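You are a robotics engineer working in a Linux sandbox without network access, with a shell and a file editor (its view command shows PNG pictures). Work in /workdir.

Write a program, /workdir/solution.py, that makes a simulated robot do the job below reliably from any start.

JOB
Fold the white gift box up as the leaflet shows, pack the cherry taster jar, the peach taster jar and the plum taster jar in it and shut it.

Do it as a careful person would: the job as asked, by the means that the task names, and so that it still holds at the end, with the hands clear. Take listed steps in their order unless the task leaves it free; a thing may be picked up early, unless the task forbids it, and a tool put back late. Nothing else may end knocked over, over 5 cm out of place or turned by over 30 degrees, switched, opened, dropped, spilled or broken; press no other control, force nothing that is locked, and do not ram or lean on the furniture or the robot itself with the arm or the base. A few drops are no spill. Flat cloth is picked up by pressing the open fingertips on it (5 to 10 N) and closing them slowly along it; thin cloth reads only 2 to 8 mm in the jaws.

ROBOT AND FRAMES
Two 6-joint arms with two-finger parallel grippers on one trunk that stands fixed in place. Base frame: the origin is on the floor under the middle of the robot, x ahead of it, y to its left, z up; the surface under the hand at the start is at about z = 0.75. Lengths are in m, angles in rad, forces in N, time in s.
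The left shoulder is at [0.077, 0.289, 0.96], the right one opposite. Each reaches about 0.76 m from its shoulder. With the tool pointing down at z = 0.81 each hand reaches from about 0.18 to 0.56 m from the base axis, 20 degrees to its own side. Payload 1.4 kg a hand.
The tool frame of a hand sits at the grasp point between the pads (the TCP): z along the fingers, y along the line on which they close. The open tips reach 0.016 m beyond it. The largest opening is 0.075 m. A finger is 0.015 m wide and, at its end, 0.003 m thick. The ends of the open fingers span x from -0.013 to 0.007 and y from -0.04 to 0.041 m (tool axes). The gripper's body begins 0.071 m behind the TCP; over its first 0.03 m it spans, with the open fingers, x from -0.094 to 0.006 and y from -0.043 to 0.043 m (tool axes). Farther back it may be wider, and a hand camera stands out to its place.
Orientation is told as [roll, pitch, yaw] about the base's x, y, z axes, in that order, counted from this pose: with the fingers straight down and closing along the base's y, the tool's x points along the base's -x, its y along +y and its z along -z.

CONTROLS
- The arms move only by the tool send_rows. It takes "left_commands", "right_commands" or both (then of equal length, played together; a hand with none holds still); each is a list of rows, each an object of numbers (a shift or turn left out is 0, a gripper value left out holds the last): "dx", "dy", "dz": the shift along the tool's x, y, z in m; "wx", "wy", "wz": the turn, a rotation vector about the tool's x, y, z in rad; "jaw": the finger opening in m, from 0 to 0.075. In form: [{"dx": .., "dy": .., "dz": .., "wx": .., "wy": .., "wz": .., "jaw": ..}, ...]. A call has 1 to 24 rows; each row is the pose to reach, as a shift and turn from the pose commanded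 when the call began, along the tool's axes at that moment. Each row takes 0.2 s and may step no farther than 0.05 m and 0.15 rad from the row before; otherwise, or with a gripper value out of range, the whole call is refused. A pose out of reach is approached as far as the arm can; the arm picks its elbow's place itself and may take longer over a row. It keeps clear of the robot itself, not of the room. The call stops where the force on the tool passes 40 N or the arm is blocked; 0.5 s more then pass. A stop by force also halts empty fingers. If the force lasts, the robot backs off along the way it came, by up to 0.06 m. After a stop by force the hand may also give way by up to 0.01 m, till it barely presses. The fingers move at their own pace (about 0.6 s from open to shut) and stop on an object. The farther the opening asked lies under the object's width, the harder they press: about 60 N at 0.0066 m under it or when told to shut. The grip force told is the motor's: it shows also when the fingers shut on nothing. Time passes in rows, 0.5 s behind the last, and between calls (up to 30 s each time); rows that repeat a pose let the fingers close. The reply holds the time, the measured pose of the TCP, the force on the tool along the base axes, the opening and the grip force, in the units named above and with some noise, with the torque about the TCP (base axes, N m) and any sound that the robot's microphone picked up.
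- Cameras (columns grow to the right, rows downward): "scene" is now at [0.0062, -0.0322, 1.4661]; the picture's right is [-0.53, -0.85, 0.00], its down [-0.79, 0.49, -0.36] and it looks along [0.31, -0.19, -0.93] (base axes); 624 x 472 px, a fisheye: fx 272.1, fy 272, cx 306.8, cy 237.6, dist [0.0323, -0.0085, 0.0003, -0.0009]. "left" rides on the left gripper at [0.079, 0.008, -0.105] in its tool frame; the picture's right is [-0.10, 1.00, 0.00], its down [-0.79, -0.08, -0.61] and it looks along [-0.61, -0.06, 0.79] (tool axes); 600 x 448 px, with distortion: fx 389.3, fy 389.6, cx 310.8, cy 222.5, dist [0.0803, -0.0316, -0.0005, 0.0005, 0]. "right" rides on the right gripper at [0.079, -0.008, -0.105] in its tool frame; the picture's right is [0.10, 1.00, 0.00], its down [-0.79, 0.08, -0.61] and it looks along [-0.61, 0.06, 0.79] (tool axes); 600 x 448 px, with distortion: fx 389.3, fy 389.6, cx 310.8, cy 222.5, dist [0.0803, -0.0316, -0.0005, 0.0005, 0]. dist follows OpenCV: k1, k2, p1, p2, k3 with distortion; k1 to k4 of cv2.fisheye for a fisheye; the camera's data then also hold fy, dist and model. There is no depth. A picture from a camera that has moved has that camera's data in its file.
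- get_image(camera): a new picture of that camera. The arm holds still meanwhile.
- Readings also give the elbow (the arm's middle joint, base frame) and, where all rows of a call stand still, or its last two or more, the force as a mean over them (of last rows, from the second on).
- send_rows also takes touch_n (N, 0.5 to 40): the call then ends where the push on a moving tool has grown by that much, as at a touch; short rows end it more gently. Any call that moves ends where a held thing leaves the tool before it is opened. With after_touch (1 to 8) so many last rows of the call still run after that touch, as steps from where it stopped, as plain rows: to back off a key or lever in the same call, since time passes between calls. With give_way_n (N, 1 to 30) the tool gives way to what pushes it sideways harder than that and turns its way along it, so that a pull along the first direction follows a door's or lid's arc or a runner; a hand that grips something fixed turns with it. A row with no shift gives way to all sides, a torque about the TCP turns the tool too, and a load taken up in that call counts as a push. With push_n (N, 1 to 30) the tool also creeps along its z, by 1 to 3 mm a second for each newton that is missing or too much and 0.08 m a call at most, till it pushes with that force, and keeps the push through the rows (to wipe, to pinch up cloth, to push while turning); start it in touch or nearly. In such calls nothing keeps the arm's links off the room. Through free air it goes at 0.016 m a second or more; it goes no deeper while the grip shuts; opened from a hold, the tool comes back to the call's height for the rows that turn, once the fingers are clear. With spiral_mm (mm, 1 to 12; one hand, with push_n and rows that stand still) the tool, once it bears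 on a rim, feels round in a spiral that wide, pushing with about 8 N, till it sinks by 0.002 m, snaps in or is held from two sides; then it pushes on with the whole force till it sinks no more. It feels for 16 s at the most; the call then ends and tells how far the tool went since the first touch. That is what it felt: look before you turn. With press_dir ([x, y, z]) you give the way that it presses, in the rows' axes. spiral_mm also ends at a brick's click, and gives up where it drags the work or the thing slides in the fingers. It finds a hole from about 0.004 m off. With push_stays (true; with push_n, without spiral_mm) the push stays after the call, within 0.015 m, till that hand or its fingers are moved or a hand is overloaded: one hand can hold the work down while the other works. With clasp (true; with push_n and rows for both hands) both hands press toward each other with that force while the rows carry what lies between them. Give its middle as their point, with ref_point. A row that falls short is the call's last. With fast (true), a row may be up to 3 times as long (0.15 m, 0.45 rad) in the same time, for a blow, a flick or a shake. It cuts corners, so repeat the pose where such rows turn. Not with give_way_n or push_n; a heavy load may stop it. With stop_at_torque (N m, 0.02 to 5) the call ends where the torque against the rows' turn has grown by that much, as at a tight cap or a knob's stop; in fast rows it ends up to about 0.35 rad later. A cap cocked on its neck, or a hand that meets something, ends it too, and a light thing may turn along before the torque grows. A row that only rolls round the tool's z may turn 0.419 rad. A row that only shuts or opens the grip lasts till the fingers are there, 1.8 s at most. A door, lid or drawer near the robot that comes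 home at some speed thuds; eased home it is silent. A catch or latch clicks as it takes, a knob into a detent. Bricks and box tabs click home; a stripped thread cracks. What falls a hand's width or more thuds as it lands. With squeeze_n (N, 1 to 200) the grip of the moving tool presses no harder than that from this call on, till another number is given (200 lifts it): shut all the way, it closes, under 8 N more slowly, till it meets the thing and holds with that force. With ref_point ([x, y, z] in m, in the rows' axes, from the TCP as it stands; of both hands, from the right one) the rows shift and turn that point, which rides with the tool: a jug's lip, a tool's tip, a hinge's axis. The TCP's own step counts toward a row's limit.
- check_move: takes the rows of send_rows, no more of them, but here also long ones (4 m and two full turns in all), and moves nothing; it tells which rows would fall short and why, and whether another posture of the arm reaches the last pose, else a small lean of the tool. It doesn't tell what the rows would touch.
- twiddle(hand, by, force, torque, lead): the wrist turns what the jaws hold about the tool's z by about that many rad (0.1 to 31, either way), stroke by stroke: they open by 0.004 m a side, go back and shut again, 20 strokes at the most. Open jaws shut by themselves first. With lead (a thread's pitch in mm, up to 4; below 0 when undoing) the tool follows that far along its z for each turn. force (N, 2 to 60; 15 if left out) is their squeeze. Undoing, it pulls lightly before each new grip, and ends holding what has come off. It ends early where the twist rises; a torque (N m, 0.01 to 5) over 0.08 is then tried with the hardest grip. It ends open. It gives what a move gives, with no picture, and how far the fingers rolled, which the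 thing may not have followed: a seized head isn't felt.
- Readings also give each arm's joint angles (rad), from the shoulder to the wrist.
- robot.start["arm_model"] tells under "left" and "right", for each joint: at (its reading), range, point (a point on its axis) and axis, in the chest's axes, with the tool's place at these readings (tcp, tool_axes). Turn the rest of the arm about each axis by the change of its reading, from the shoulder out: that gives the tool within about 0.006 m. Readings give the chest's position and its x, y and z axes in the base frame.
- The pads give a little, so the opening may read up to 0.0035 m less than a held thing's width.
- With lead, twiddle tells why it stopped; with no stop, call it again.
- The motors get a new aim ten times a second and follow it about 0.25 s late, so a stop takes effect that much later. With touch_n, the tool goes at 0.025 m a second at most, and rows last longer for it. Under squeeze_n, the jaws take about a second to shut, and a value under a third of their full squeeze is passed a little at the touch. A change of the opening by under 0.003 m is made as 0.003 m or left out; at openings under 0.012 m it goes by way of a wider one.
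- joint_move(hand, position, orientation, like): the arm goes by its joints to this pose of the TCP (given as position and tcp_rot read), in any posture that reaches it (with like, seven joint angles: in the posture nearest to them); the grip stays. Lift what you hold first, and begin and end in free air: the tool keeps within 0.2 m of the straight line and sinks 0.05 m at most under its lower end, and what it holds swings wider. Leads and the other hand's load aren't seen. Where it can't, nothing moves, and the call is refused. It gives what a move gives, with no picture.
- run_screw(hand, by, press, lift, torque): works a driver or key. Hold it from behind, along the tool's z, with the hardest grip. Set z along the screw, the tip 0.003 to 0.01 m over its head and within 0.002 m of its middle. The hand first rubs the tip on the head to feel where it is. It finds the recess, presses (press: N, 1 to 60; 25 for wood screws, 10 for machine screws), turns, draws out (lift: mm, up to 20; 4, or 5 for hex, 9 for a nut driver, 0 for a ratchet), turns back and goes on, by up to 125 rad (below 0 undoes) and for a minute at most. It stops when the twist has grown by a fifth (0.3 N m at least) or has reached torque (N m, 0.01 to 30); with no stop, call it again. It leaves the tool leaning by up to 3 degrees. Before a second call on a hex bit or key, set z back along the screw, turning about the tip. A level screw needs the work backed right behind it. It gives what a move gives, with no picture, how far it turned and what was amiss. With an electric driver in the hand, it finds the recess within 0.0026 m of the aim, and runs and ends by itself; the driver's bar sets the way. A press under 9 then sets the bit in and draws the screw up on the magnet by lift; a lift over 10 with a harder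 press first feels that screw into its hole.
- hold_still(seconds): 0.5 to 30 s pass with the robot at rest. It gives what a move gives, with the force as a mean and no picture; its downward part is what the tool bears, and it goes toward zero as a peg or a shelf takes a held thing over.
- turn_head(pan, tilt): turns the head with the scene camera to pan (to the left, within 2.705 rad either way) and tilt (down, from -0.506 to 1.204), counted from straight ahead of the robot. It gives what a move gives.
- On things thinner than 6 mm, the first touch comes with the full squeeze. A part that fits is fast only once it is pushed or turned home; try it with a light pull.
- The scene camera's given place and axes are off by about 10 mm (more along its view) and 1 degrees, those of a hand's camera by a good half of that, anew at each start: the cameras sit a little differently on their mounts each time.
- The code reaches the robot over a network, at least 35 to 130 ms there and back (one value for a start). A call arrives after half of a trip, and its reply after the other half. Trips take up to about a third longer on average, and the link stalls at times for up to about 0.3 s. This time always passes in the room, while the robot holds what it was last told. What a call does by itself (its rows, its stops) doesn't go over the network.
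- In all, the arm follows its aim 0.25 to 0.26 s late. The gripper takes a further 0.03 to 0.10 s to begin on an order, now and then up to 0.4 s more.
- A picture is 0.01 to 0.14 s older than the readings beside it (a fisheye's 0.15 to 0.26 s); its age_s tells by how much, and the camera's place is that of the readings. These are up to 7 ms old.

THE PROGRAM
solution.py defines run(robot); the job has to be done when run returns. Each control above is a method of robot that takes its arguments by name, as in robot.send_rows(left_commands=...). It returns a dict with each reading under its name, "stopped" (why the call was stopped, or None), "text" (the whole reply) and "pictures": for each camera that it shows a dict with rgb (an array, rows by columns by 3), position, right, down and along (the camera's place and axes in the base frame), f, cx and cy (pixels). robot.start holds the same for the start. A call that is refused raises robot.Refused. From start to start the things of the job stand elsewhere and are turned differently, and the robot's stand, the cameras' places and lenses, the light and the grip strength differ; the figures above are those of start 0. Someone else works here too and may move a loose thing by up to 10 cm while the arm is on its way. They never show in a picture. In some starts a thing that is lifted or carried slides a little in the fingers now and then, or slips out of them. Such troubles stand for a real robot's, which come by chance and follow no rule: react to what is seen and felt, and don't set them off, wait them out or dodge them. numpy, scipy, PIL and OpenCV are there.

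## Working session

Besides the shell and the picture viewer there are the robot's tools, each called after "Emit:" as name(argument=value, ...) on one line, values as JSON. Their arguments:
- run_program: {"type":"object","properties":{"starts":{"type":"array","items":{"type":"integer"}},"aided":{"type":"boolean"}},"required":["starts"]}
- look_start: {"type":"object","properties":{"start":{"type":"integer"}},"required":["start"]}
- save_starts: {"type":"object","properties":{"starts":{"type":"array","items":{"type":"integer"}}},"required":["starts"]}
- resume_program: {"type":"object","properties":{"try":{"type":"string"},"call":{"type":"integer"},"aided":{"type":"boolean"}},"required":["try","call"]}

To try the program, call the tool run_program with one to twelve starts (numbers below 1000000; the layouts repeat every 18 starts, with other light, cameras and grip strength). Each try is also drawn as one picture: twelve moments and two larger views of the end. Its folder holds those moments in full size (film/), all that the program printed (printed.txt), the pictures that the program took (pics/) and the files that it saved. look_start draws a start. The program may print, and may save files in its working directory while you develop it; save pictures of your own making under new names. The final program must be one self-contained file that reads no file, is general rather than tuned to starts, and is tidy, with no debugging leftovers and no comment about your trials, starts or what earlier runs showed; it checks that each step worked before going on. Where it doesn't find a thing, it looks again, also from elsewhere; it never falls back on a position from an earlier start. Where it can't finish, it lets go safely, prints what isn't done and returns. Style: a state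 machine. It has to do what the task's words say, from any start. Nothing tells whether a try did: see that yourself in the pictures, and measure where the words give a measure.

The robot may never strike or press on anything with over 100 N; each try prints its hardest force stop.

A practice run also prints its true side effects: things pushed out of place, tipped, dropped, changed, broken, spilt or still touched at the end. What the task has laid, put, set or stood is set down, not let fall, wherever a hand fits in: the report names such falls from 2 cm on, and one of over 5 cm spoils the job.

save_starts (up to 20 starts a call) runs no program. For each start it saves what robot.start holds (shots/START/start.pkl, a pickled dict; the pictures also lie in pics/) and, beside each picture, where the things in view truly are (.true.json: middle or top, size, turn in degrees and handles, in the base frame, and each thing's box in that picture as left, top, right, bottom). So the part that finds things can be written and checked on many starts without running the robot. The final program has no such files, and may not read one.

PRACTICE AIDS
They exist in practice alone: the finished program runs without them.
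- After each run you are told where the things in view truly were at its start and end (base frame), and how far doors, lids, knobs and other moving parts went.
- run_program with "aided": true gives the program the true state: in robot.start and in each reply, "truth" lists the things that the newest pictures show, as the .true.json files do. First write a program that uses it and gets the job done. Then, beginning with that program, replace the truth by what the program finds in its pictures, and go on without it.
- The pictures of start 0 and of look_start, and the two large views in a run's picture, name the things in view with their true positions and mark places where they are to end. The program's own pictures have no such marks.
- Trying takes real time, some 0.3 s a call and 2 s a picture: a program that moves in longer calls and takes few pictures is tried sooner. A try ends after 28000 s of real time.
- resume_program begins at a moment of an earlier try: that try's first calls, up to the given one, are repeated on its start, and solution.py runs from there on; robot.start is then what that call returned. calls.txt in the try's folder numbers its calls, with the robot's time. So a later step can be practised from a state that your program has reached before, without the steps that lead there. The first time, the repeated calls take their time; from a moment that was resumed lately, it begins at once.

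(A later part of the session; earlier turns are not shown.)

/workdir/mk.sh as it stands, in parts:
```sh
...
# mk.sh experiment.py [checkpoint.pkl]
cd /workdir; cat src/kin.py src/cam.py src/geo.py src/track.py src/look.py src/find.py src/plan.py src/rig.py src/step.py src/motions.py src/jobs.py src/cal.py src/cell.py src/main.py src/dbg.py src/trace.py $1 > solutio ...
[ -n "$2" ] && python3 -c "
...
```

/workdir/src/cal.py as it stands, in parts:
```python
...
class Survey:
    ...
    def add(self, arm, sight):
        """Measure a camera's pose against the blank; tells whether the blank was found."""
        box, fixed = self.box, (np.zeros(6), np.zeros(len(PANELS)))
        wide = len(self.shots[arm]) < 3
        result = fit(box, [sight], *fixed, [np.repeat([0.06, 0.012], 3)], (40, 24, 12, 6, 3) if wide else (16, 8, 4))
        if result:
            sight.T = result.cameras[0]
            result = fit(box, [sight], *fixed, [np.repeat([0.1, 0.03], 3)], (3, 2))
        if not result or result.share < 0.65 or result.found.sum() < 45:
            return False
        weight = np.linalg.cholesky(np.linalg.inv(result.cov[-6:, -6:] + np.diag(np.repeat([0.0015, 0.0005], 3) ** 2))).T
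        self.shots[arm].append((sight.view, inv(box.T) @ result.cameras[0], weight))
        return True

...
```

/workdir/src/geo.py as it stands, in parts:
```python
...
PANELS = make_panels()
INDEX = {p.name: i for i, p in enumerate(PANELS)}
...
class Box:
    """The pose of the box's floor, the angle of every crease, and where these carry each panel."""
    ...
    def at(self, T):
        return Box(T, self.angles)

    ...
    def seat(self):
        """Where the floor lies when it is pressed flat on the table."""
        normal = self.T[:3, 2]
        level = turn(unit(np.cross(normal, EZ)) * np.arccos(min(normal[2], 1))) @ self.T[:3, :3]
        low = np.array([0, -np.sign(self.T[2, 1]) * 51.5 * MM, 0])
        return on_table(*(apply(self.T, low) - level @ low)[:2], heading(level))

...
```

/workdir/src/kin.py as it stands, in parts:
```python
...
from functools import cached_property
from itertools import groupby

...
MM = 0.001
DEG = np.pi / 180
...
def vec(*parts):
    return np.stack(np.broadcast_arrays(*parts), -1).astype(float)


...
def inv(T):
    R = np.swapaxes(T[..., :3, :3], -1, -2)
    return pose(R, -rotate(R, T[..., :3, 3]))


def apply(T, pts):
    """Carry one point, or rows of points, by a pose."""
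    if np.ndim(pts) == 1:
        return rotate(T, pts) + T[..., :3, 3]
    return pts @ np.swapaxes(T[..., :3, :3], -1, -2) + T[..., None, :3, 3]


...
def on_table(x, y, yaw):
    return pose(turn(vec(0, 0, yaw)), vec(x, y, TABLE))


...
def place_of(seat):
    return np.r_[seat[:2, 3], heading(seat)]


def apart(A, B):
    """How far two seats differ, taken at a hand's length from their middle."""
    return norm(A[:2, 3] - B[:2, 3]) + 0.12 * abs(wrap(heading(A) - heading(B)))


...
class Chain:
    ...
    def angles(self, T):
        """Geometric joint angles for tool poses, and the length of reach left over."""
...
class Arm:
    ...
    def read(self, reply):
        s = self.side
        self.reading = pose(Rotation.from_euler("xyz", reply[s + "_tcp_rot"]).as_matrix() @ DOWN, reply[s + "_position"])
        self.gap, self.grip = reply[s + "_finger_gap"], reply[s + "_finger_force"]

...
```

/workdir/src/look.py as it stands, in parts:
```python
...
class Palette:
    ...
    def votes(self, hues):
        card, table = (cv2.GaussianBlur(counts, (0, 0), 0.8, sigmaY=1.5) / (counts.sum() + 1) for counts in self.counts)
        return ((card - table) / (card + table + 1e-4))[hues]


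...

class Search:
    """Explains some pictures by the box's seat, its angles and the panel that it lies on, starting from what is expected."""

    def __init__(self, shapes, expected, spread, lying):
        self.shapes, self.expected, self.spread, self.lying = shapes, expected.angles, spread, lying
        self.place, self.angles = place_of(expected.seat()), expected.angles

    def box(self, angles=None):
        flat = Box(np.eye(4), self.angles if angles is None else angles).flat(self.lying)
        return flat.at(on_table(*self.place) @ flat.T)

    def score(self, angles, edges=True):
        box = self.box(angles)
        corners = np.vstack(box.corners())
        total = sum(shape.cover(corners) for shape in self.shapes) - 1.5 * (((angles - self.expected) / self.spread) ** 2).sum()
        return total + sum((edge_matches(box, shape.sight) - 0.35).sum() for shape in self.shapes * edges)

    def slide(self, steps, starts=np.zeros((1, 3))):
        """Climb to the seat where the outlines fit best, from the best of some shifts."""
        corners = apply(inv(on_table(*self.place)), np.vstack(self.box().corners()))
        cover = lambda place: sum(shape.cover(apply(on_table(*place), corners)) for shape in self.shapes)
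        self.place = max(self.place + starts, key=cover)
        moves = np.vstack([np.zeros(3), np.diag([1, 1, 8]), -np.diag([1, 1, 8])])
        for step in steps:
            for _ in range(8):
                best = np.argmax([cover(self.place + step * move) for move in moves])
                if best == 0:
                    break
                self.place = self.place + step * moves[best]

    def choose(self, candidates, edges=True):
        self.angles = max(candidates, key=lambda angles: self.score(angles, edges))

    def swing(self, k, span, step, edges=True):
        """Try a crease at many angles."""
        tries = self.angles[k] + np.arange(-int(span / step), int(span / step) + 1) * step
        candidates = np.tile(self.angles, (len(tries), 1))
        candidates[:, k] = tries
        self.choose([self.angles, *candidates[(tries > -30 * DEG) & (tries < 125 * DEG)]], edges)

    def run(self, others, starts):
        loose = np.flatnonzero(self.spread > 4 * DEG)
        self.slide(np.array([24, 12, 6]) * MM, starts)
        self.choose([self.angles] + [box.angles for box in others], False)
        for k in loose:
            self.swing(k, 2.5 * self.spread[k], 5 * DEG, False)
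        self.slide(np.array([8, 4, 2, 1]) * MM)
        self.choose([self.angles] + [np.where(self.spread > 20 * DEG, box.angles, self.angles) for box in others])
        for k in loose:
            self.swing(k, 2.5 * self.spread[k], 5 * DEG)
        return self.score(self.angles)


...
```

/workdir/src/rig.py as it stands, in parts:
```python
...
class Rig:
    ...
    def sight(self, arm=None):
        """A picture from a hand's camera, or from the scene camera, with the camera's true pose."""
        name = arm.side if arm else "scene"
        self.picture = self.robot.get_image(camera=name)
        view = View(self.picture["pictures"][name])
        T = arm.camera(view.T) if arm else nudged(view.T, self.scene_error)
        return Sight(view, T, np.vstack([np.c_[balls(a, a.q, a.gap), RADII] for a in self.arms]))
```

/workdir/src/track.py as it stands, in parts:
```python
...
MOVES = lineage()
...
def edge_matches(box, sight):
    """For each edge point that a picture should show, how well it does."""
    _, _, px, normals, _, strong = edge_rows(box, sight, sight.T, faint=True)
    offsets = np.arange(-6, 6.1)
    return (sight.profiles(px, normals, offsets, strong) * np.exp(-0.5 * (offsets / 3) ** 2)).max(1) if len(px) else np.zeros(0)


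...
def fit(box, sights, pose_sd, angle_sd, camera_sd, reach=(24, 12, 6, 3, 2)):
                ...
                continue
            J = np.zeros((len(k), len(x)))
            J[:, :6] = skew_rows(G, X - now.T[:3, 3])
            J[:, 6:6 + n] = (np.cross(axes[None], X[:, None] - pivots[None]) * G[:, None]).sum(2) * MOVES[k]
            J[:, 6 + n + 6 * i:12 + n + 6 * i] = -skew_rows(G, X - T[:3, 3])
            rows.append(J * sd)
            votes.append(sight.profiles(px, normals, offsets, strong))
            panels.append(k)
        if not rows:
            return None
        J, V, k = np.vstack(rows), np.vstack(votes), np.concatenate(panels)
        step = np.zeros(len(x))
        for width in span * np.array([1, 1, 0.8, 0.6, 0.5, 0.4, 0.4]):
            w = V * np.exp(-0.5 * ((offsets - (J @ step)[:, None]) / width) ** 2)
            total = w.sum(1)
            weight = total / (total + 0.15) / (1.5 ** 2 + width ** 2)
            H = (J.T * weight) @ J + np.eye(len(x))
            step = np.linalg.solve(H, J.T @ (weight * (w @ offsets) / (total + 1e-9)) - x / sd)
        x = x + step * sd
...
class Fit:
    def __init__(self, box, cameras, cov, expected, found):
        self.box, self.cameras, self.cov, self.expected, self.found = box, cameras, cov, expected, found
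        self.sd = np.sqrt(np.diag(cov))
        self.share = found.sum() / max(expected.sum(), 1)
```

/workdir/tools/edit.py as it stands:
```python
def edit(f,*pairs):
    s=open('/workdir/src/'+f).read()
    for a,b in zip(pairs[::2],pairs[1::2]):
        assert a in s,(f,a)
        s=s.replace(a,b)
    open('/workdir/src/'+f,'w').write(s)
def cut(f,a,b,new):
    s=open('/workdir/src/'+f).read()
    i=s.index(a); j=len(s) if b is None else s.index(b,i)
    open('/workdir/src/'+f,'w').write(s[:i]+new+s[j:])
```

View /workdir/view/a.png

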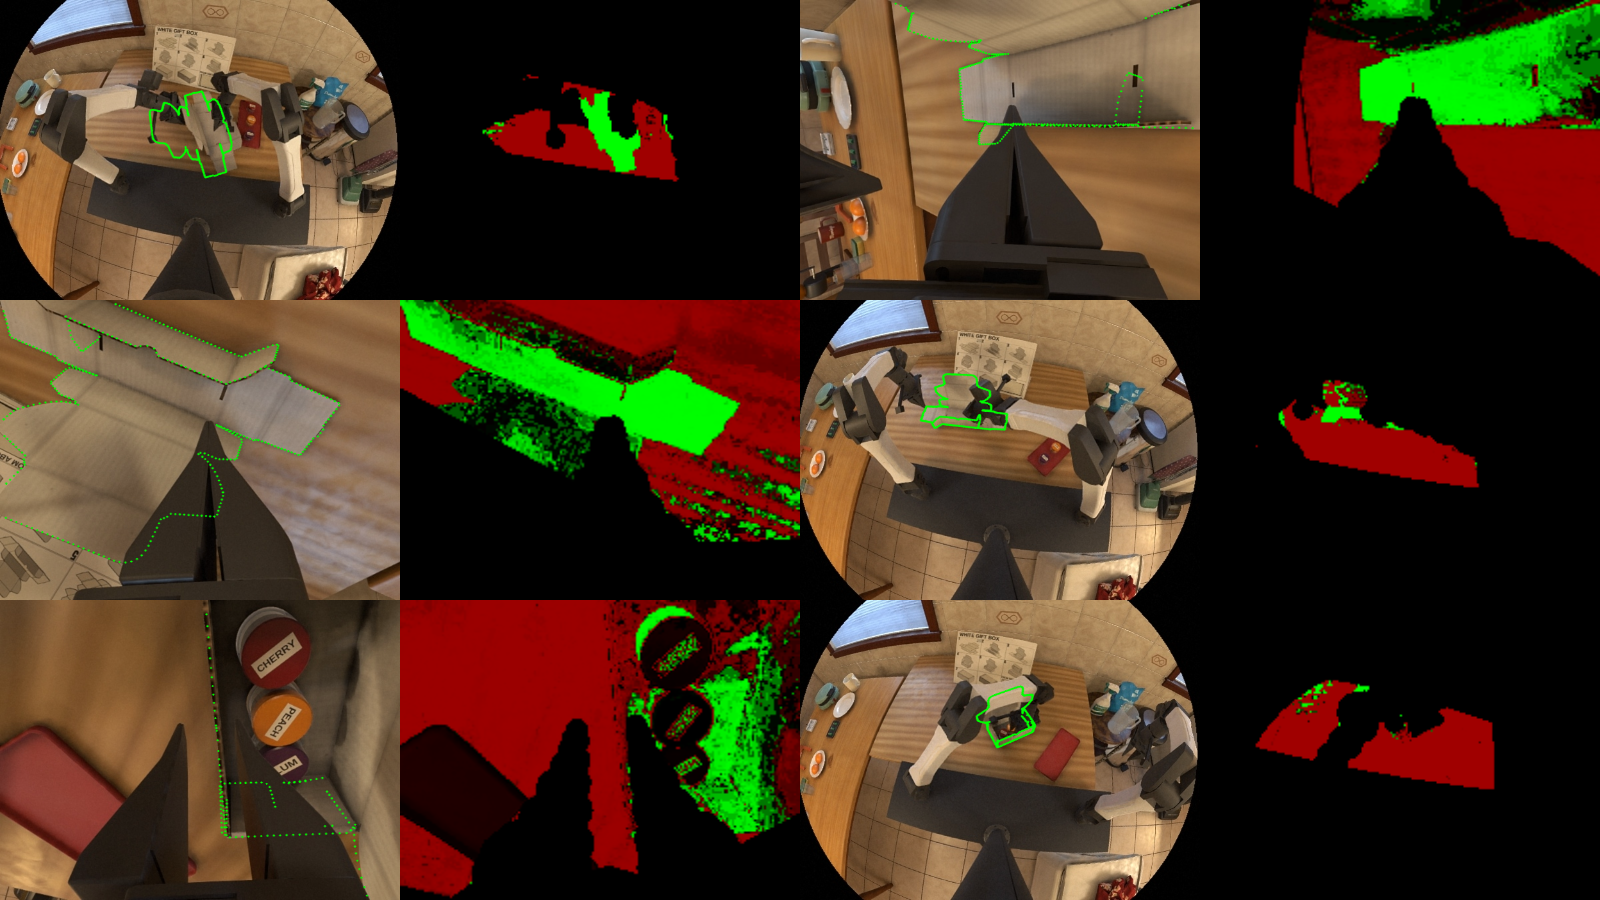

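```bash
cd /workdir && python3 - <<'EOF'
exec(open('/workdir/tools/edit.py').read())
edit('look.py','''        card, table = (cv2.GaussianBlur(counts, (0, 0), 0.8, sigmaY=1.5) / (counts.sum() + 1) for counts in self.counts)
''','''        blurred = lambda counts, sigma: cv2.GaussianBlur(counts, (0, 0), 0.8, sigmaY=sigma) / (counts.sum() + 1)
        card, table = (blurred(self.counts[0], 1.5) + blurred(self.counts[0], 9)) / 2, blurred(self.counts[1], 1.5)
''')
cut('look.py','class Search:',None,'''class Search:
    """Explains some pictures by the box's seat, its angles and the panel that it lies on, starting from what is expected."""

    def __init__(self, shapes, expected, spread, lying, others):
        self.shapes, self.expected, self.spread, self.lying = shapes, expected.angles, spread.copy(), lying
        self.place, self.angles, self.others = place_of(expected.seat()), expected.angles, [box.angles for box in others]

    def box(self, angles=None):
        flat = Box(np.eye(4), self.angles if angles is None else angles).flat(self.lying)
        return flat.at(on_table(*self.place) @ flat.T)

    def score(self, angles, edges=True):
        box = self.box(angles)
        corners, surprise = np.vstack(box.corners()), np.minimum(((angles - self.expected) / self.spread) ** 2, 6 + 60 * DEG / self.spread)
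        total = 0.5 * sum(shape.cover(corners) for shape in self.shapes) - 1.2 * surprise.sum()
        return total + sum((edge_matches(box, shape.sight) - 0.35).sum() for shape in self.shapes * edges)

    def outline_fit(self):
        """A measure of how well the box's outline, as it is now, fits at a place."""
        corners = apply(inv(on_table(*self.place)), np.vstack(self.box().corners()))
        return lambda place: sum(shape.cover(apply(on_table(*place), corners)) for shape in self.shapes)

    def likely(self, places, count):
        """A few of some places, well apart, where the outline fits best."""
        places, chosen = sorted(places, key=self.outline_fit(), reverse=True), []
        for place in places[:40]:
            if all(apart(on_table(*place), on_table(*other)) > 0.08 for other in chosen):
                chosen.append(place)
        return chosen[:count]

    def slide(self, steps):
        """Climb to the place where the outline fits best."""
        cover, moves = self.outline_fit(), np.vstack([np.zeros(3), np.diag([1, 1, 8]), -np.diag([1, 1, 8])])
        for step in steps:
            for _ in range(8):
                best = np.argmax([cover(self.place + step * MM * move) for move in moves])
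                if best == 0:
                    break
                self.place = self.place + step * MM * moves[best]

    def fit(self, most, reach):
        return fit(self.box(), [shape.sight for shape in self.shapes], [0.02, 0.02, 0.04, 0.008, 0.008, 0.002], np.minimum(self.spread, most),
                   [np.repeat([0.004, 0.001], 3)] * len(self.shapes), reach)

    def swing(self, creases, edges=True):
        """Try other states of the box, and then some creases at all likely angles."""
        options = [self.angles] + [np.where(self.spread > 20 * DEG, angles, self.angles) for angles in self.others]
        for k in [None, *creases]:
            if k:
                tries = self.angles[k] + np.arange(-170, 171, 5) * DEG
                tries = tries[(tries > -50 * DEG) & (tries < 125 * DEG) & (abs(tries - self.angles[k]) < 2.5 * self.spread[k])]
                options = [self.angles] + [np.where(np.arange(len(PANELS)) == k, angle, self.angles) for angle in tries]
            self.angles = max(options, key=lambda angles: self.score(angles, edges))

    def run(self, place=None):
        """The fit that the search ends in, from the expected place or from a rough one."""
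        if place is not None:
            self.place = place
            self.slide([24, 12, 6])
            self.swing(np.flatnonzero(self.spread > 20 * DEG), False)
            self.slide([8, 4, 2])
        result = self.fit(4 * DEG, (12, 8, 5))
        self.place = place_of(result.box.seat())
        self.swing(np.flatnonzero(self.spread > 4 * DEG))
        result = self.fit(4 * DEG, (8, 5, 3, 2))
        doubtful = np.flatnonzero((result.expected > 11) & (result.found < 0.25 * result.expected) & (self.spread < 20 * DEG))
        if result.share > 0.45 and doubtful.any():
            self.spread[doubtful] = np.maximum(self.spread[doubtful], 19 * DEG)
            self.swing(np.repeat(doubtful, 2))
            result = self.fit(4 * DEG, (8, 5, 3, 2))
        return result


def grid(*spans):
    """Places or shifts in x, y and yaw."""
    return vec(*np.meshgrid(*(np.arange(lo, hi + 1e-6, step) for (lo, hi), step in zip(spans, (0.04, 0.04, 0.3))))).reshape(-1, 3)


NEARBY, ANYWHERE = grid((-0.12, 0.12), (-0.12, 0.12), (-0.6, 0.6)), grid((0.24, 0.64), (-0.16, 0.4), (-3, 3))


def locate(shapes, expected, spread, others=(), anywhere=False):
    """The box as some pictures show it; its angles may be off the expected ones by their spreads, or like those of other states."""
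    search = lambda lying: Search(shapes, expected, spread, lying, others)
    lyings = ("floor", "back")[:1 + (3 < expected["back"] < 60)][::-1 if expected.T[2, 2] < 0.998 else 1]
    places = ANYWHERE if anywhere else NEARBY + place_of(expected.seat())
    rough = ((lying, place) for lying in lyings for place in search(lying).likely(places, 2 + 2 * anywhere))
    results = []
    for lying, place in chain([(lying, None) for lying in lyings], rough):
        results.append(search(lying).run(place))
        if results[-1].share > 0.72 and results[-1].found.sum() > 50:
            break
    return max(results, key=lambda result: result.found.sum() - 0.35 * result.expected.sum())
''')
edit('track.py','''        if not rows:
            return None
''','''        if not rows:
            return Fit(box, [sight.T for sight in sights], np.diag(sd ** 2), np.zeros(n), np.zeros(n))
''','''        self.sd = np.sqrt(np.diag(cov))
        self.share = found.sum() / max(expected.sum(), 1)
''','''        self.share = found.sum() / max(expected.sum(), 1)

    def shows(self, name):
        """Whether enough was seen of what a crease moves."""
        moved = MOVES[:, INDEX[name]]
        return self.found[moved].sum() > max(5, 0.45 * self.expected[moved].sum())
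''')
edit('cal.py','''        if result:
            sight.T = result.cameras[0]
            result = fit(box, [sight], *fixed, [np.repeat([0.1, 0.03], 3)], (3, 2))
        if not result or result.share''','''        sight.T = result.cameras[0]
        result = fit(box, [sight], *fixed, [np.repeat([0.1, 0.03], 3)], (3, 2))
        if result.share''')
EOF
head -20 src/kin.py | grep import; grep -n "fit(" src/find.py; grep -n "\.sd\b" src/*.py; sed -i 's/^from itertools import groupby/from itertools import chain, groupby/' src/kin.py; grep -n "\bchain\b *=" src/*.py; sed -n 60,127p src/geo.py
```

```text
import re
from collections import Counter
from enum import Enum, auto
from functools import cached_property
from itertools import groupby
import numpy as np
import cv2
from scipy.optimize import least_squares
from scipy.spatial.transform import Rotation
src/kin.py:181:        self.side, self.chain = side, Chain(start, side)
src/rig0.py:10:        self.chain = Chain(start, side)
    return panels


PANELS = make_panels()
INDEX = {p.name: i for i, p in enumerate(PANELS)}
CREASE_AXES = np.array([p.axis for p in PANELS])


class Box:
    """The pose of the box's floor, the angle of every crease, and where these carry each panel."""

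    def __init__(self, T, angles=None):
        self.T = T
        self.angles = np.zeros(len(PANELS)) if angles is None else np.array(angles, float)
        frames = [T]
        for p, R in zip(PANELS[1:], turn(CREASE_AXES * self.angles[:, None])[1:]):
            frames.append(frames[INDEX[p.parent]] @ pose(R, p.pivot - R @ p.pivot))
        self.frames = np.array(frames)

    def __getitem__(self, name):
        return self.angles[INDEX[name]] / DEG

    def folded(self, changes):
        angles = self.angles.copy()
        for name, degrees in changes.items():
            angles[INDEX[name]] = degrees * DEG
        return Box(self.T, angles)

    def at(self, T):
        return Box(T, self.angles)

    def spot(self, name, x, y, z):
        """Where a point of a panel is, given in millimetres on the flat blank; z is 0 on its outer face."""
        return rotate(self.frames[INDEX[name]], vec(x, y, z) * MM) + self.frames[INDEX[name], :3, 3]

    def corners(self):
        return [apply(F, np.c_[p.outline, np.zeros(len(p.outline))]) for p, F in zip(PANELS, self.frames)]

    def rim(self):
        """Points along all panels' outlines, those at the floor's corners first."""
        return np.vstack([self.corners()[0], rotate(self.frames[EDGE_PANEL[::5]], vec(*EDGE_POINT[::5].T, 0)) + self.frames[EDGE_PANEL[::5], :3, 3]])

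    def seat(self):
        """Where the floor lies when it is pressed flat on the table."""
        normal = self.T[:3, 2]
        level = turn(unit(np.cross(normal, EZ)) * np.arccos(min(normal[2], 1))) @ self.T[:3, :3]
        low = np.array([0, -np.sign(self.T[2, 1]) * 51.5 * MM, 0])
        return on_table(*(apply(self.T, low) - level @ low)[:2], heading(level))

    def flat(self, name="floor"):
        """The box in the frame of its seat, with one panel lying on the table."""
        return self.at(inv(self.frames[INDEX[name]]) @ self.T)

    def local(self):
        return self.at(inv(self.seat()) @ self.T)

    @cached_property
    def raised(self):
        return [(p, F) for p, F, corners in zip(PANELS, inv(self.frames).astype(np.float32), self.corners()) if corners[:, 2].max() > CARD]

    def distance(self, pts, touched=(), free=False):
        """How far points (3 by n) in the seat's frame are from the table and from every raised panel."""
        nearest = pts[2] - np.float32(CARD / 2)
        for p, F in self.raised:
            flat = F[:3, :3] @ pts + F[:3, 3:]
            gap = np.hypot(np.maximum(p.beyond(flat), 0), flat[2] - CARD / 2)
            nearest = np.minimum(nearest, gap + free if p.name in touched else gap)
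        return nearest - CARD / 2
```

```bash
cd /workdir && wc -l src/*.py && cat mk.sh && cat /tmp/joint.txt | head -20; ps aux | grep python | head
```

```text
    76 src/cal.py
    58 src/cam.py
   226 src/cell.py
   123 src/dbg.py
   108 src/find.py
   127 src/geo.py
    99 src/jobs.py
   256 src/kin.py
   152 src/look.py
   321 src/main.py
   383 src/motions.py
   199 src/plan.py
   111 src/rig.py
   120 src/rig0.py
   136 src/step.py
   101 src/trace.py
   172 src/track.py
  2768 total
#!/bin/bash
# mk.sh experiment.py [checkpoint.pkl]
cd /workdir; cat src/kin.py src/cam.py src/geo.py src/track.py src/look.py src/find.py src/plan.py src/rig.py src/step.py src/motions.py src/jobs.py src/cal.py src/cell.py src/main.py src/dbg.py src/trace.py $1 > solution.py
[ -n "$2" ] && python3 -c "
import sys,zlib,base64
print('BLOB=%r'%base64.b64encode(zlib.compress(open('$2','rb').read())).decode())" >> solution.py
python3 -m py_compile solution.py
rb:0.06,0.12,0.18:all
pry,rf,rb,cf:0.05,0.09,0.13:25,-130
cb:0.06,0.12,0.18:all
rfe,rbe:0.1,0.16:all
lfe,lbe:0.1,0.16:all
agent    11559  0.0  0.0   4320  2644 ?        S    01:07   0:00 grep python
```

```bash
cd /workdir && cat src/look.py
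```

```text
# ---------------------------------------------------------------- finding the box's state anew

CORNER_CUTS = np.cumsum([len(p.outline) for p in PANELS])[:-1]


class Palette:
    """The hues that card and table have had in a camera's pictures."""
    SIZE = 60

    def __init__(self):
        self.counts = np.zeros((2, self.SIZE, self.SIZE), np.float32)

    def hues(self, rgb):
        red, green, blue = np.moveaxis(np.log(rgb + 6), -1, 0)
        warmth, purple = (red - blue + 0.6) / 0.04, (0.6 * red + 0.4 * blue - green + 0.25) / 0.01
        return tuple(np.clip([warmth, purple], 0, self.SIZE - 1).astype(int))

    def learn(self, hues, card, table):
        for counts, mask in zip(self.counts, (card, table)):
            np.add.at(counts, (hues[0][mask], hues[1][mask]), 1)

    def votes(self, hues):
        blurred = lambda counts, sigma: cv2.GaussianBlur(counts, (0, 0), 0.8, sigmaY=sigma) / (counts.sum() + 1)
        card, table = (blurred(self.counts[0], 1.5) + blurred(self.counts[0], 9)) / 2, blurred(self.counts[1], 1.5)
        return ((card - table) / (card + table + 1e-4))[hues]


class Shape:
    """Where a picture speaks for the card in front of the bare table and where against it, at a third of its size."""

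    def __init__(self, sight, bare, palette):
        self.sight, self.palette, size = sight, palette, tuple(sight.view.size // 3)
        small = lambda img: cv2.resize(img[:3 * size[1], :3 * size[0]].astype(np.float32), size, interpolation=cv2.INTER_AREA)
        rays = sight.view.rays(3 * np.moveaxis(np.mgrid[:size[1], :size[0]][::-1], 0, -1) + 1) @ sight.T[:3, :3].T
        ground = sight.T[:3, 3] + rays * ((sight.T[2, 3] - TABLE) / np.maximum(-rays[:, 2:], 1e-3))
        self.hues, self.clear = palette.hues(small(sight.view.rgb)), small(sight.hidden) < 0.1
        self.tabletop, votes = bare(ground).reshape(self.clear.shape), palette.votes(self.hues)
        self.votes = votes * self.clear * self.tabletop * np.float32(3 if sight.view.fisheye else 1)

    def mask(self, corners):
        """The pixels within the panels that have these corners."""
        px = np.clip((self.sight.view.project(corners, self.sight.T) - 1) / 3, -600, 600)
        mask = np.zeros(self.votes.shape, np.uint8)
        for outline in np.split((16 * px).astype(np.int32), CORNER_CUTS):
            cv2.fillPoly(mask, [outline], 1, shift=4)
        return mask

    def cover(self, corners):
        return float(np.vdot(self.votes, self.mask(corners).astype(np.float32))) / 8

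    def teach(self, box):
        """Tell the palette what is card and what is table, now that the box is known."""
        mask = self.mask(np.vstack(box.corners()))
        card, near = cv2.erode(mask, None) > 0, cv2.dilate(mask, None, iterations=2) > 0
        self.palette.learn(self.hues, card & self.clear, ~near & self.clear & self.tabletop)


class Search:
    """Explains some pictures by the box's seat, its angles and the panel that it lies on, starting from what is expected."""

    def __init__(self, shapes, expected, spread, lying, others):
        self.shapes, self.expected, self.spread, self.lying = shapes, expected.angles, spread.copy(), lying
        self.place, self.angles, self.others = place_of(expected.seat()), expected.angles, [box.angles for box in others]

    def box(self, angles=None):
        flat = Box(np.eye(4), self.angles if angles is None else angles).flat(self.lying)
        return flat.at(on_table(*self.place) @ flat.T)

    def score(self, angles, edges=True):
        box = self.box(angles)
        corners, surprise = np.vstack(box.corners()), np.minimum(((angles - self.expected) / self.spread) ** 2, 6 + 60 * DEG / self.spread)
        total = 0.5 * sum(shape.cover(corners) for shape in self.shapes) - 1.2 * surprise.sum()
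        return total + sum((edge_matches(box, shape.sight) - 0.35).sum() for shape in self.shapes * edges)

    def outline_fit(self):
        """A measure of how well the box's outline, as it is now, fits at a place."""
        corners = apply(inv(on_table(*self.place)), np.vstack(self.box().corners()))
        return lambda place: sum(shape.cover(apply(on_table(*place), corners)) for shape in self.shapes)

    def likely(self, places, count):
        """A few of some places, well apart, where the outline fits best."""
        places, chosen = sorted(places, key=self.outline_fit(), reverse=True), []
        for place in places[:40]:
            if all(apart(on_table(*place), on_table(*other)) > 0.08 for other in chosen):
                chosen.append(place)
        return chosen[:count]

    def slide(self, steps):
        """Climb to the place where the outline fits best."""
        cover, moves = self.outline_fit(), np.vstack([np.zeros(3), np.diag([1, 1, 8]), -np.diag([1, 1, 8])])
        for step in steps:
            for _ in range(8):
                best = np.argmax([cover(self.place + step * MM * move) for move in moves])
                if best == 0:
                    break
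                self.place = self.place + step * MM * moves[best]

    def fit(self, most, reach):
        return fit(self.box(), [shape.sight for shape in self.shapes], [0.02, 0.02, 0.04, 0.008, 0.008, 0.002], np.minimum(self.spread, most),
                   [np.repeat([0.004, 0.001], 3)] * len(self.shapes), reach)

    def swing(self, creases, edges=True):
        """Try other states of the box, and then some creases at all likely angles."""
        options = [self.angles] + [np.where(self.spread > 20 * DEG, angles, self.angles) for angles in self.others]
        for k in [None, *creases]:
            if k:
                tries = self.angles[k] + np.arange(-170, 171, 5) * DEG
                tries = tries[(tries > -50 * DEG) & (tries < 125 * DEG) & (abs(tries - self.angles[k]) < 2.5 * self.spread[k])]
                options = [self.angles] + [np.where(np.arange(len(PANELS)) == k, angle, self.angles) for angle in tries]
            self.angles = max(options, key=lambda angles: self.score(angles, edges))

    def run(self, place=None):
        """The fit that the search ends in, from the expected place or from a rough one."""
        if place is not None:
            self.place = place
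            self.slide([24, 12, 6])
            self.swing(np.flatnonzero(self.spread > 20 * DEG), False)
            self.slide([8, 4, 2])
        result = self.fit(4 * DEG, (12, 8, 5))
        self.place = place_of(result.box.seat())
        self.swing(np.flatnonzero(self.spread > 4 * DEG))
        result = self.fit(4 * DEG, (8, 5, 3, 2))
        doubtful = np.flatnonzero((result.expected > 11) & (result.found < 0.25 * result.expected) & (self.spread < 20 * DEG))
        if result.share > 0.45 and doubtful.any():
            self.spread[doubtful] = np.maximum(self.spread[doubtful], 19 * DEG)
            self.swing(np.repeat(doubtful, 2))
            result = self.fit(4 * DEG, (8, 5, 3, 2))
        return result


def grid(*spans):
    """Places or shifts in x, y and yaw."""
    return vec(*np.meshgrid(*(np.arange(lo, hi + 1e-6, step) for (lo, hi), step in zip(spans, (0.04, 0.04, 0.3))))).reshape(-1, 3)


NEARBY, ANYWHERE = grid((-0.12, 0.12), (-0.12, 0.12), (-0.6, 0.6)), grid((0.24, 0.64), (-0.16, 0.4), (-3, 3))


def locate(shapes, expected, spread, others=(), anywhere=False):
    """The box as some pictures show it; its angles may be off the expected ones by their spreads, or like those of other states."""
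    search = lambda lying: Search(shapes, expected, spread, lying, others)
    lyings = ("floor", "back")[:1 + (3 < expected["back"] < 60)][::-1 if expected.T[2, 2] < 0.998 else 1]
    places = ANYWHERE if anywhere else NEARBY + place_of(expected.seat())
    rough = ((lying, place) for lying in lyings for place in search(lying).likely(places, 2 + 2 * anywhere))
    results = []
    for lying, place in chain([(lying, None) for lying in lyings], rough):
        results.append(search(lying).run(place))
        if results[-1].share > 0.72 and results[-1].found.sum() > 50:
            break
    return max(results, key=lambda result: result.found.sum() - 0.35 * result.expected.sum())
```

```bash
cd /workdir && cat src/cell.py
```

```text
# ---------------------------------------------------------------- the robot at its table

class Cell:
    """The robot at its table, and what it knows of the things there."""

    def __init__(self, robot):
        self.rig = Rig(robot)
        self.arms = self.rig.arms
        self.box = Box(on_table(0.4, 0.15, 0))
        self.table = self.tray = self.leaflet = self.wanted = None
        self.jars = {}

    @property
    def things(self):
        """What the hands and the box must keep clear of."""
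        jars = [Slab(*foot[:2], 0, 0, 0, foot[2] - TABLE + JAR_HEIGHT, JAR_RADIUS) for name, foot in self.jars.items() if name != self.wanted]
        return [thing for thing in (self.tray, self.leaflet) if thing] + jars

    def inside_table(self, pts):
        """How far inside the table's near and right edges points lie."""
        return rotate(inv(self.table), pts - self.table[:3, 3])[..., :2].min(-1)

    def bare(self, pts):
        """Which points at the table's level are sure to be on the table and before the leaflet."""
        before_leaflet = apply(self.leaflet.back, pts)[:, 0] < -self.leaflet.half[0] - 0.01
        return (self.inside_table(pts) > 0.01) & before_leaflet & (norm(pts[:, :2]) < 0.9)

    def seat_room(self, seats):
        """The room that the box would have on some seats, from other things and from the table's edge."""
        pts = apply(seats, self.box.local().rim())
        return np.concatenate([gap_among(pts, ROBOT_BODY + self.things) / (15 * MM), self.inside_table(pts[..., :4, :]) / (20 * MM)], -1)

    def seat_lack(self, seats):
        """What speaks against seats for the box: their distance and their lack of room."""
        now = self.box.seat()
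        away = np.c_[seats[:, :2, 3] - now[:2, 3], 0.05 * (seats[:, :2, 0] - now[:2, 0])] / 0.12
        return np.c_[away, -away, lack(self.seat_room(seats))]

    def stops_toward(self, goal, share):
        """Seats, told from the present one, that lead the box part of the way to a goal and round what lies between."""
        seat = self.box.seat()
        places = [place_of(seat)]
        way = share * np.r_[goal[:2, 3] - seat[:2, 3], wrap(heading(goal) - heading(seat))]
        detours = vec(*np.mgrid[-0.09:0.091:0.015, -0.09:0.091:0.015], 0).reshape(-1, 3)
        for t in np.linspace(0, 1, 4 + int(abs(way[2])))[1:]:
            options = places[0] + t * way + detours
            passed = places[-1] + np.linspace(0.25, 1, 4)[:, None, None] * (options - places[-1])
            cost = cost_of(lack(self.seat_room(on_table(*np.moveaxis(passed, -1, 0))))).sum(0) + (norm(detours) / 0.01) ** 2
            places.append(options[cost.argmin()] if t < 1 or share < 1 else places[0] + way)
        return list(inv(seat) @ on_table(*np.transpose(places)))

    def plan_move(self, goal):
        """A plan that takes the box to a seat, or as far toward it as the hands can at once."""
        spin = abs(wrap(heading(goal) - heading(self.box.seat())))
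        for share in np.array([1, 0.5, 0.25]) / max(1, spin / (1.0 if self.box["back"] < 35 else 2.2)):
            choice = Job(self, *move_job(self.box, self.stops_toward(goal, share))).best()
            if choice.room > 0.4:
                return choice
        raise Trouble("the box can't be moved")

    # Moving

    def travel(self, arm, goal, jaw=None, keep_other=True):
        """Bring an arm to joint angles through free air."""
        jaw = arm.jaw if jaw is None else jaw
        for _ in range(3):
            self.rig.settle(arm)
            if abs(arm.aims[:6] + arm.bend(goal) - goal).max() < 1e-3 and arm.jaw == jaw:
                return
            way = route(arm, goal, max(jaw, arm.gap), self.rig.other(arm), self.box, self.things)
            if way is None and not keep_other:
                self.park(self.rig.other(arm))
                return self.travel(arm, goal, jaw)
            if way is None:
                raise Trouble("no free way for the %s arm" % arm.side)
            self.rig.move(arm, way, jaw)
            if abs(arm.q - goal).max() < 0.04:
                return
            arm.astray = True
        raise Trouble("the %s arm is held up" % arm.side)

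    def park(self, arm):
        side = np.sign(arm.chain.point[0, 1])
        self.travel(arm, arm.solve(pose(turn(side * 0.6 * EZ) @ DOWN, [0.25, side * 0.43, TABLE + 0.24]))[0])

    def back_out(self, arm, jaw):
        """Let go where the hand is, and draw it back along its fingers as far as the arm reaches."""
        q, leeway = arm.solve(backed(arm.tool, np.linspace(0, 70 * MM, 8)))
        jaw = 0 if arm.laden else max(jaw, arm.gap)
        self.rig.move(arm, arm.q, jaw, rest=3)
        self.rig.move(arm, q[:max(1, int(np.cumprod(leeway > 0).sum()))], jaw, speed=0.08)

    def joints(self, choice):
        return [arm.solve(self.box.seat() @ np.array([key.T for key in keys]))[0] for arm, keys in zip(choice.arms, choice.keys)]

    def approach(self, choice):
        """Bring the hand that begins a plan to its first key; gives its arm."""
        joints, (first, second) = self.joints(choice), choice.arms
        if len(joints) == 1 or room_between(both_balls(first, joints[0], WIDE), standing(second)).min() < 1.5:
            self.park(second)
        hand = min(moments(choice.keys)[0])
        self.travel(choice.arms[hand], joints[hand][0], choice.keys[hand][0].jaw, keep_other=False)
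        return choice.arms[hand]

    def perform(self, choice):
        """Play a plan's keys; after a stop the hands let go and back out."""
        seat, joints, begun = self.box.seat(), self.joints(choice), []

        def manner(moment):
            hand, i = min(moment.items())
            pace = choice.keys[hand][i].pace
            return list(moment), pace, i == 0, i * bool(pace["rest"])

        try:
            for (hands, pace, arriving, _), group in groupby(moments(choice.keys), manner):
                group, motions = list(group), {}
                for hand in hands:
                    arm, steps = choice.arms[hand], [moment[hand] for moment in group]
                    keys = [choice.keys[hand][i] for i in steps]
                    if arriving:
                        self.travel(arm, joints[hand][0], keys[0].jaw)
                        begun.append(hand)
                    else:
                        motions[arm] = joints[hand][steps], [key.jaw for key in keys], np.array([key.load(seat) for key in keys])
                if motions and not self.rig.move_together(motions, **pace) and self.rig.reply["stopped"]:
                    raise Trouble("a move was stopped: %s" % self.rig.reply["stopped"])
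                if keys[-1].box:
                    self.box = keys[-1].box.at(seat @ keys[-1].box.T)
        except Trouble:
            for hand in sorted(begun, reverse=True):
                self.back_out(choice.arms[hand], choice.keys[hand][-1].jaw)
            raise

    # Looking

    def clear_postures(self, arm, targets, distance):
        """Postures in free air from which a hand's camera points at one of some targets."""
        q = viewpoints(arm, targets, distance, len(targets))
        side = np.sign(arm.chain.point[0, 1]) * (balls(arm, q, arm.jaw)[:, :OUTER, 1] - targets[:, 1].mean())
        q = q[np.argsort(side.min(1) < -0.05, kind="stable")[:max(30, min(200, (side.min(1) > -0.05).sum()))]]
        q = q[free_room(arm, q, arm.jaw, self.rig.other(arm), self.box, self.things).min(1) > 4]
        return q[np.argsort(norm((q - arm.q) * JOINT_WEIGHTS) + RANDOM.random(len(q)))]

    def viewpoint(self, arm, names):
        """A posture from which a hand's camera shows much of the box, and of some panels above all; or None."""
        targets = self.box.spot("floor", 0, 15, 30) + 0.02 * RANDOM.normal(size=(4000, 3))
        q = self.clear_postures(arm, targets, (0.28, 0.38))[:40]
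        fingers = Sight(arm.lens, arm.tool @ arm.mount, np.c_[balls(arm, arm.q, arm.gap), RADII])
        weights = np.array([3 if p.name in names else 0.5 for p in PANELS])
        worth = lambda q: weights @ np.sqrt(np.bincount(edge_rows(self.box, fingers, arm.tool_at(q) @ arm.mount)[0], minlength=len(PANELS)))
        return max(q, key=worth, default=None)

    def shapes(self, arms):
        """Pictures from some hands and from the head, ready for finding the box."""
        return [Shape(self.rig.sight(arm), self.bare) for arm in arms + [None]]

    def glance(self, names):
        """Bring the free hands to where they see the box well, and take pictures."""
        looking = []
        for arm in sorted(self.arms, key=lambda arm: -arm.tool[2, 3]):
            goal = None if arm.laden else self.viewpoint(arm, names)
            if goal is None:
                self.park(arm)
            else:
                self.travel(arm, goal, keep_other=bool(looking))
                looking.append(arm)
        return self.shapes(looking)

    def box_moved(self, shapes):
        """Whether some pictures show the box away from where it was; then that is where it is taken to be."""
        box = displaced(shapes, self.box)
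        self.box = box or self.box
        return box is not None

    def level_at(self, p):
        """The point under p on the table, on the tray or on the box's floor."""
        within = lambda seat, half: (abs(apply(inv(seat), p)[:2]) < half).all()
        height = 4 * MM * within(self.tray.seat, self.tray.half) or CARD * within(self.box.seat(), [0.09, 0.05])
        return np.r_[p[:2], TABLE + height]

    def survey_table(self):
        """Find the table's edges, the leaflet, the tray and the jars in a picture of the scene camera; gives the picture."""
        for arm in self.arms[::-1]:
            self.park(arm)
        sight = self.rig.sight()
        self.table, (share, tray) = find_table(sight)[1], find_tray(sight)
        if share < 0.3:
            raise Trouble("the tray isn't in view")
        foot = find_leaflet(sight, self.table)[1]
        self.tray = Slab(*tray[:2, 3], heading(tray), *TRAY[:2], TRAY[2])
        self.leaflet = Slab(*apply(foot, [LEAFLET[1] / 2, 0, 0])[:2], heading(foot), *LEAFLET[[1, 0, 2]])
        self.jars = {name: find_jar(sight, name, self.level_at(tray[:3, 3]), 0.16)[1] for name in LIDS}
        return sight

    def calibrate(self):
        """Learn the arms' and cameras' errors from pictures of the flat blank."""
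        survey = Survey(self.arms, self.box)
        for arm in self.arms:
            arm.error = Arm.USUAL.copy()
            target = apply(self.box.T, RANDOM.uniform([-0.1, -0.03, 0], [0.1, 0.12, 0], (5000, 3)))
            q = viewpoints(arm, target, (0.24, 0.33), len(target))
            q = q[free_room(arm, q, WIDE, self.rig.other(arm), self.box, self.things).min(1) > 4]
            if len(q) < 14:
                raise Trouble("the %s camera can't be brought over the blank" % arm.side)
            chosen = [q[norm(q - np.median(q, 0)).argmin()]]
            while len(chosen) < 14:
                chosen.append(q[norm((q[:, None] - chosen) * JOINT_WEIGHTS).min(1).argmax()])
            for goal in chosen:
                self.travel(arm, goal, WIDE)
                if survey.add(arm, self.rig.sight(arm)) and len(survey.shots[arm]) in (1, 3):
                    survey.solve()
                if len(survey.shots[arm]) == 9:
                    break
            if len(survey.shots[arm]) < 5:
                raise Trouble("the %s camera doesn't find the blank" % arm.side)
            survey.solve()
            survey.add_fingertips(arm)
            self.park(arm)
        self.misfit, sight = survey.solve(), self.rig.sight()
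        if apart(find_blank(sight)[1], self.box.T) > 15 * MM:
            raise Trouble("the blank was moved while it was measured")
        self.box = survey.box
        result = fit(self.box, [sight], np.zeros(6), np.zeros(len(PANELS)), [np.repeat([0.02, 0.015], 3)], (12, 8, 4, 3, 2))
        self.rig.scene_error = difference(result.cameras[0], sight.view.T)
```

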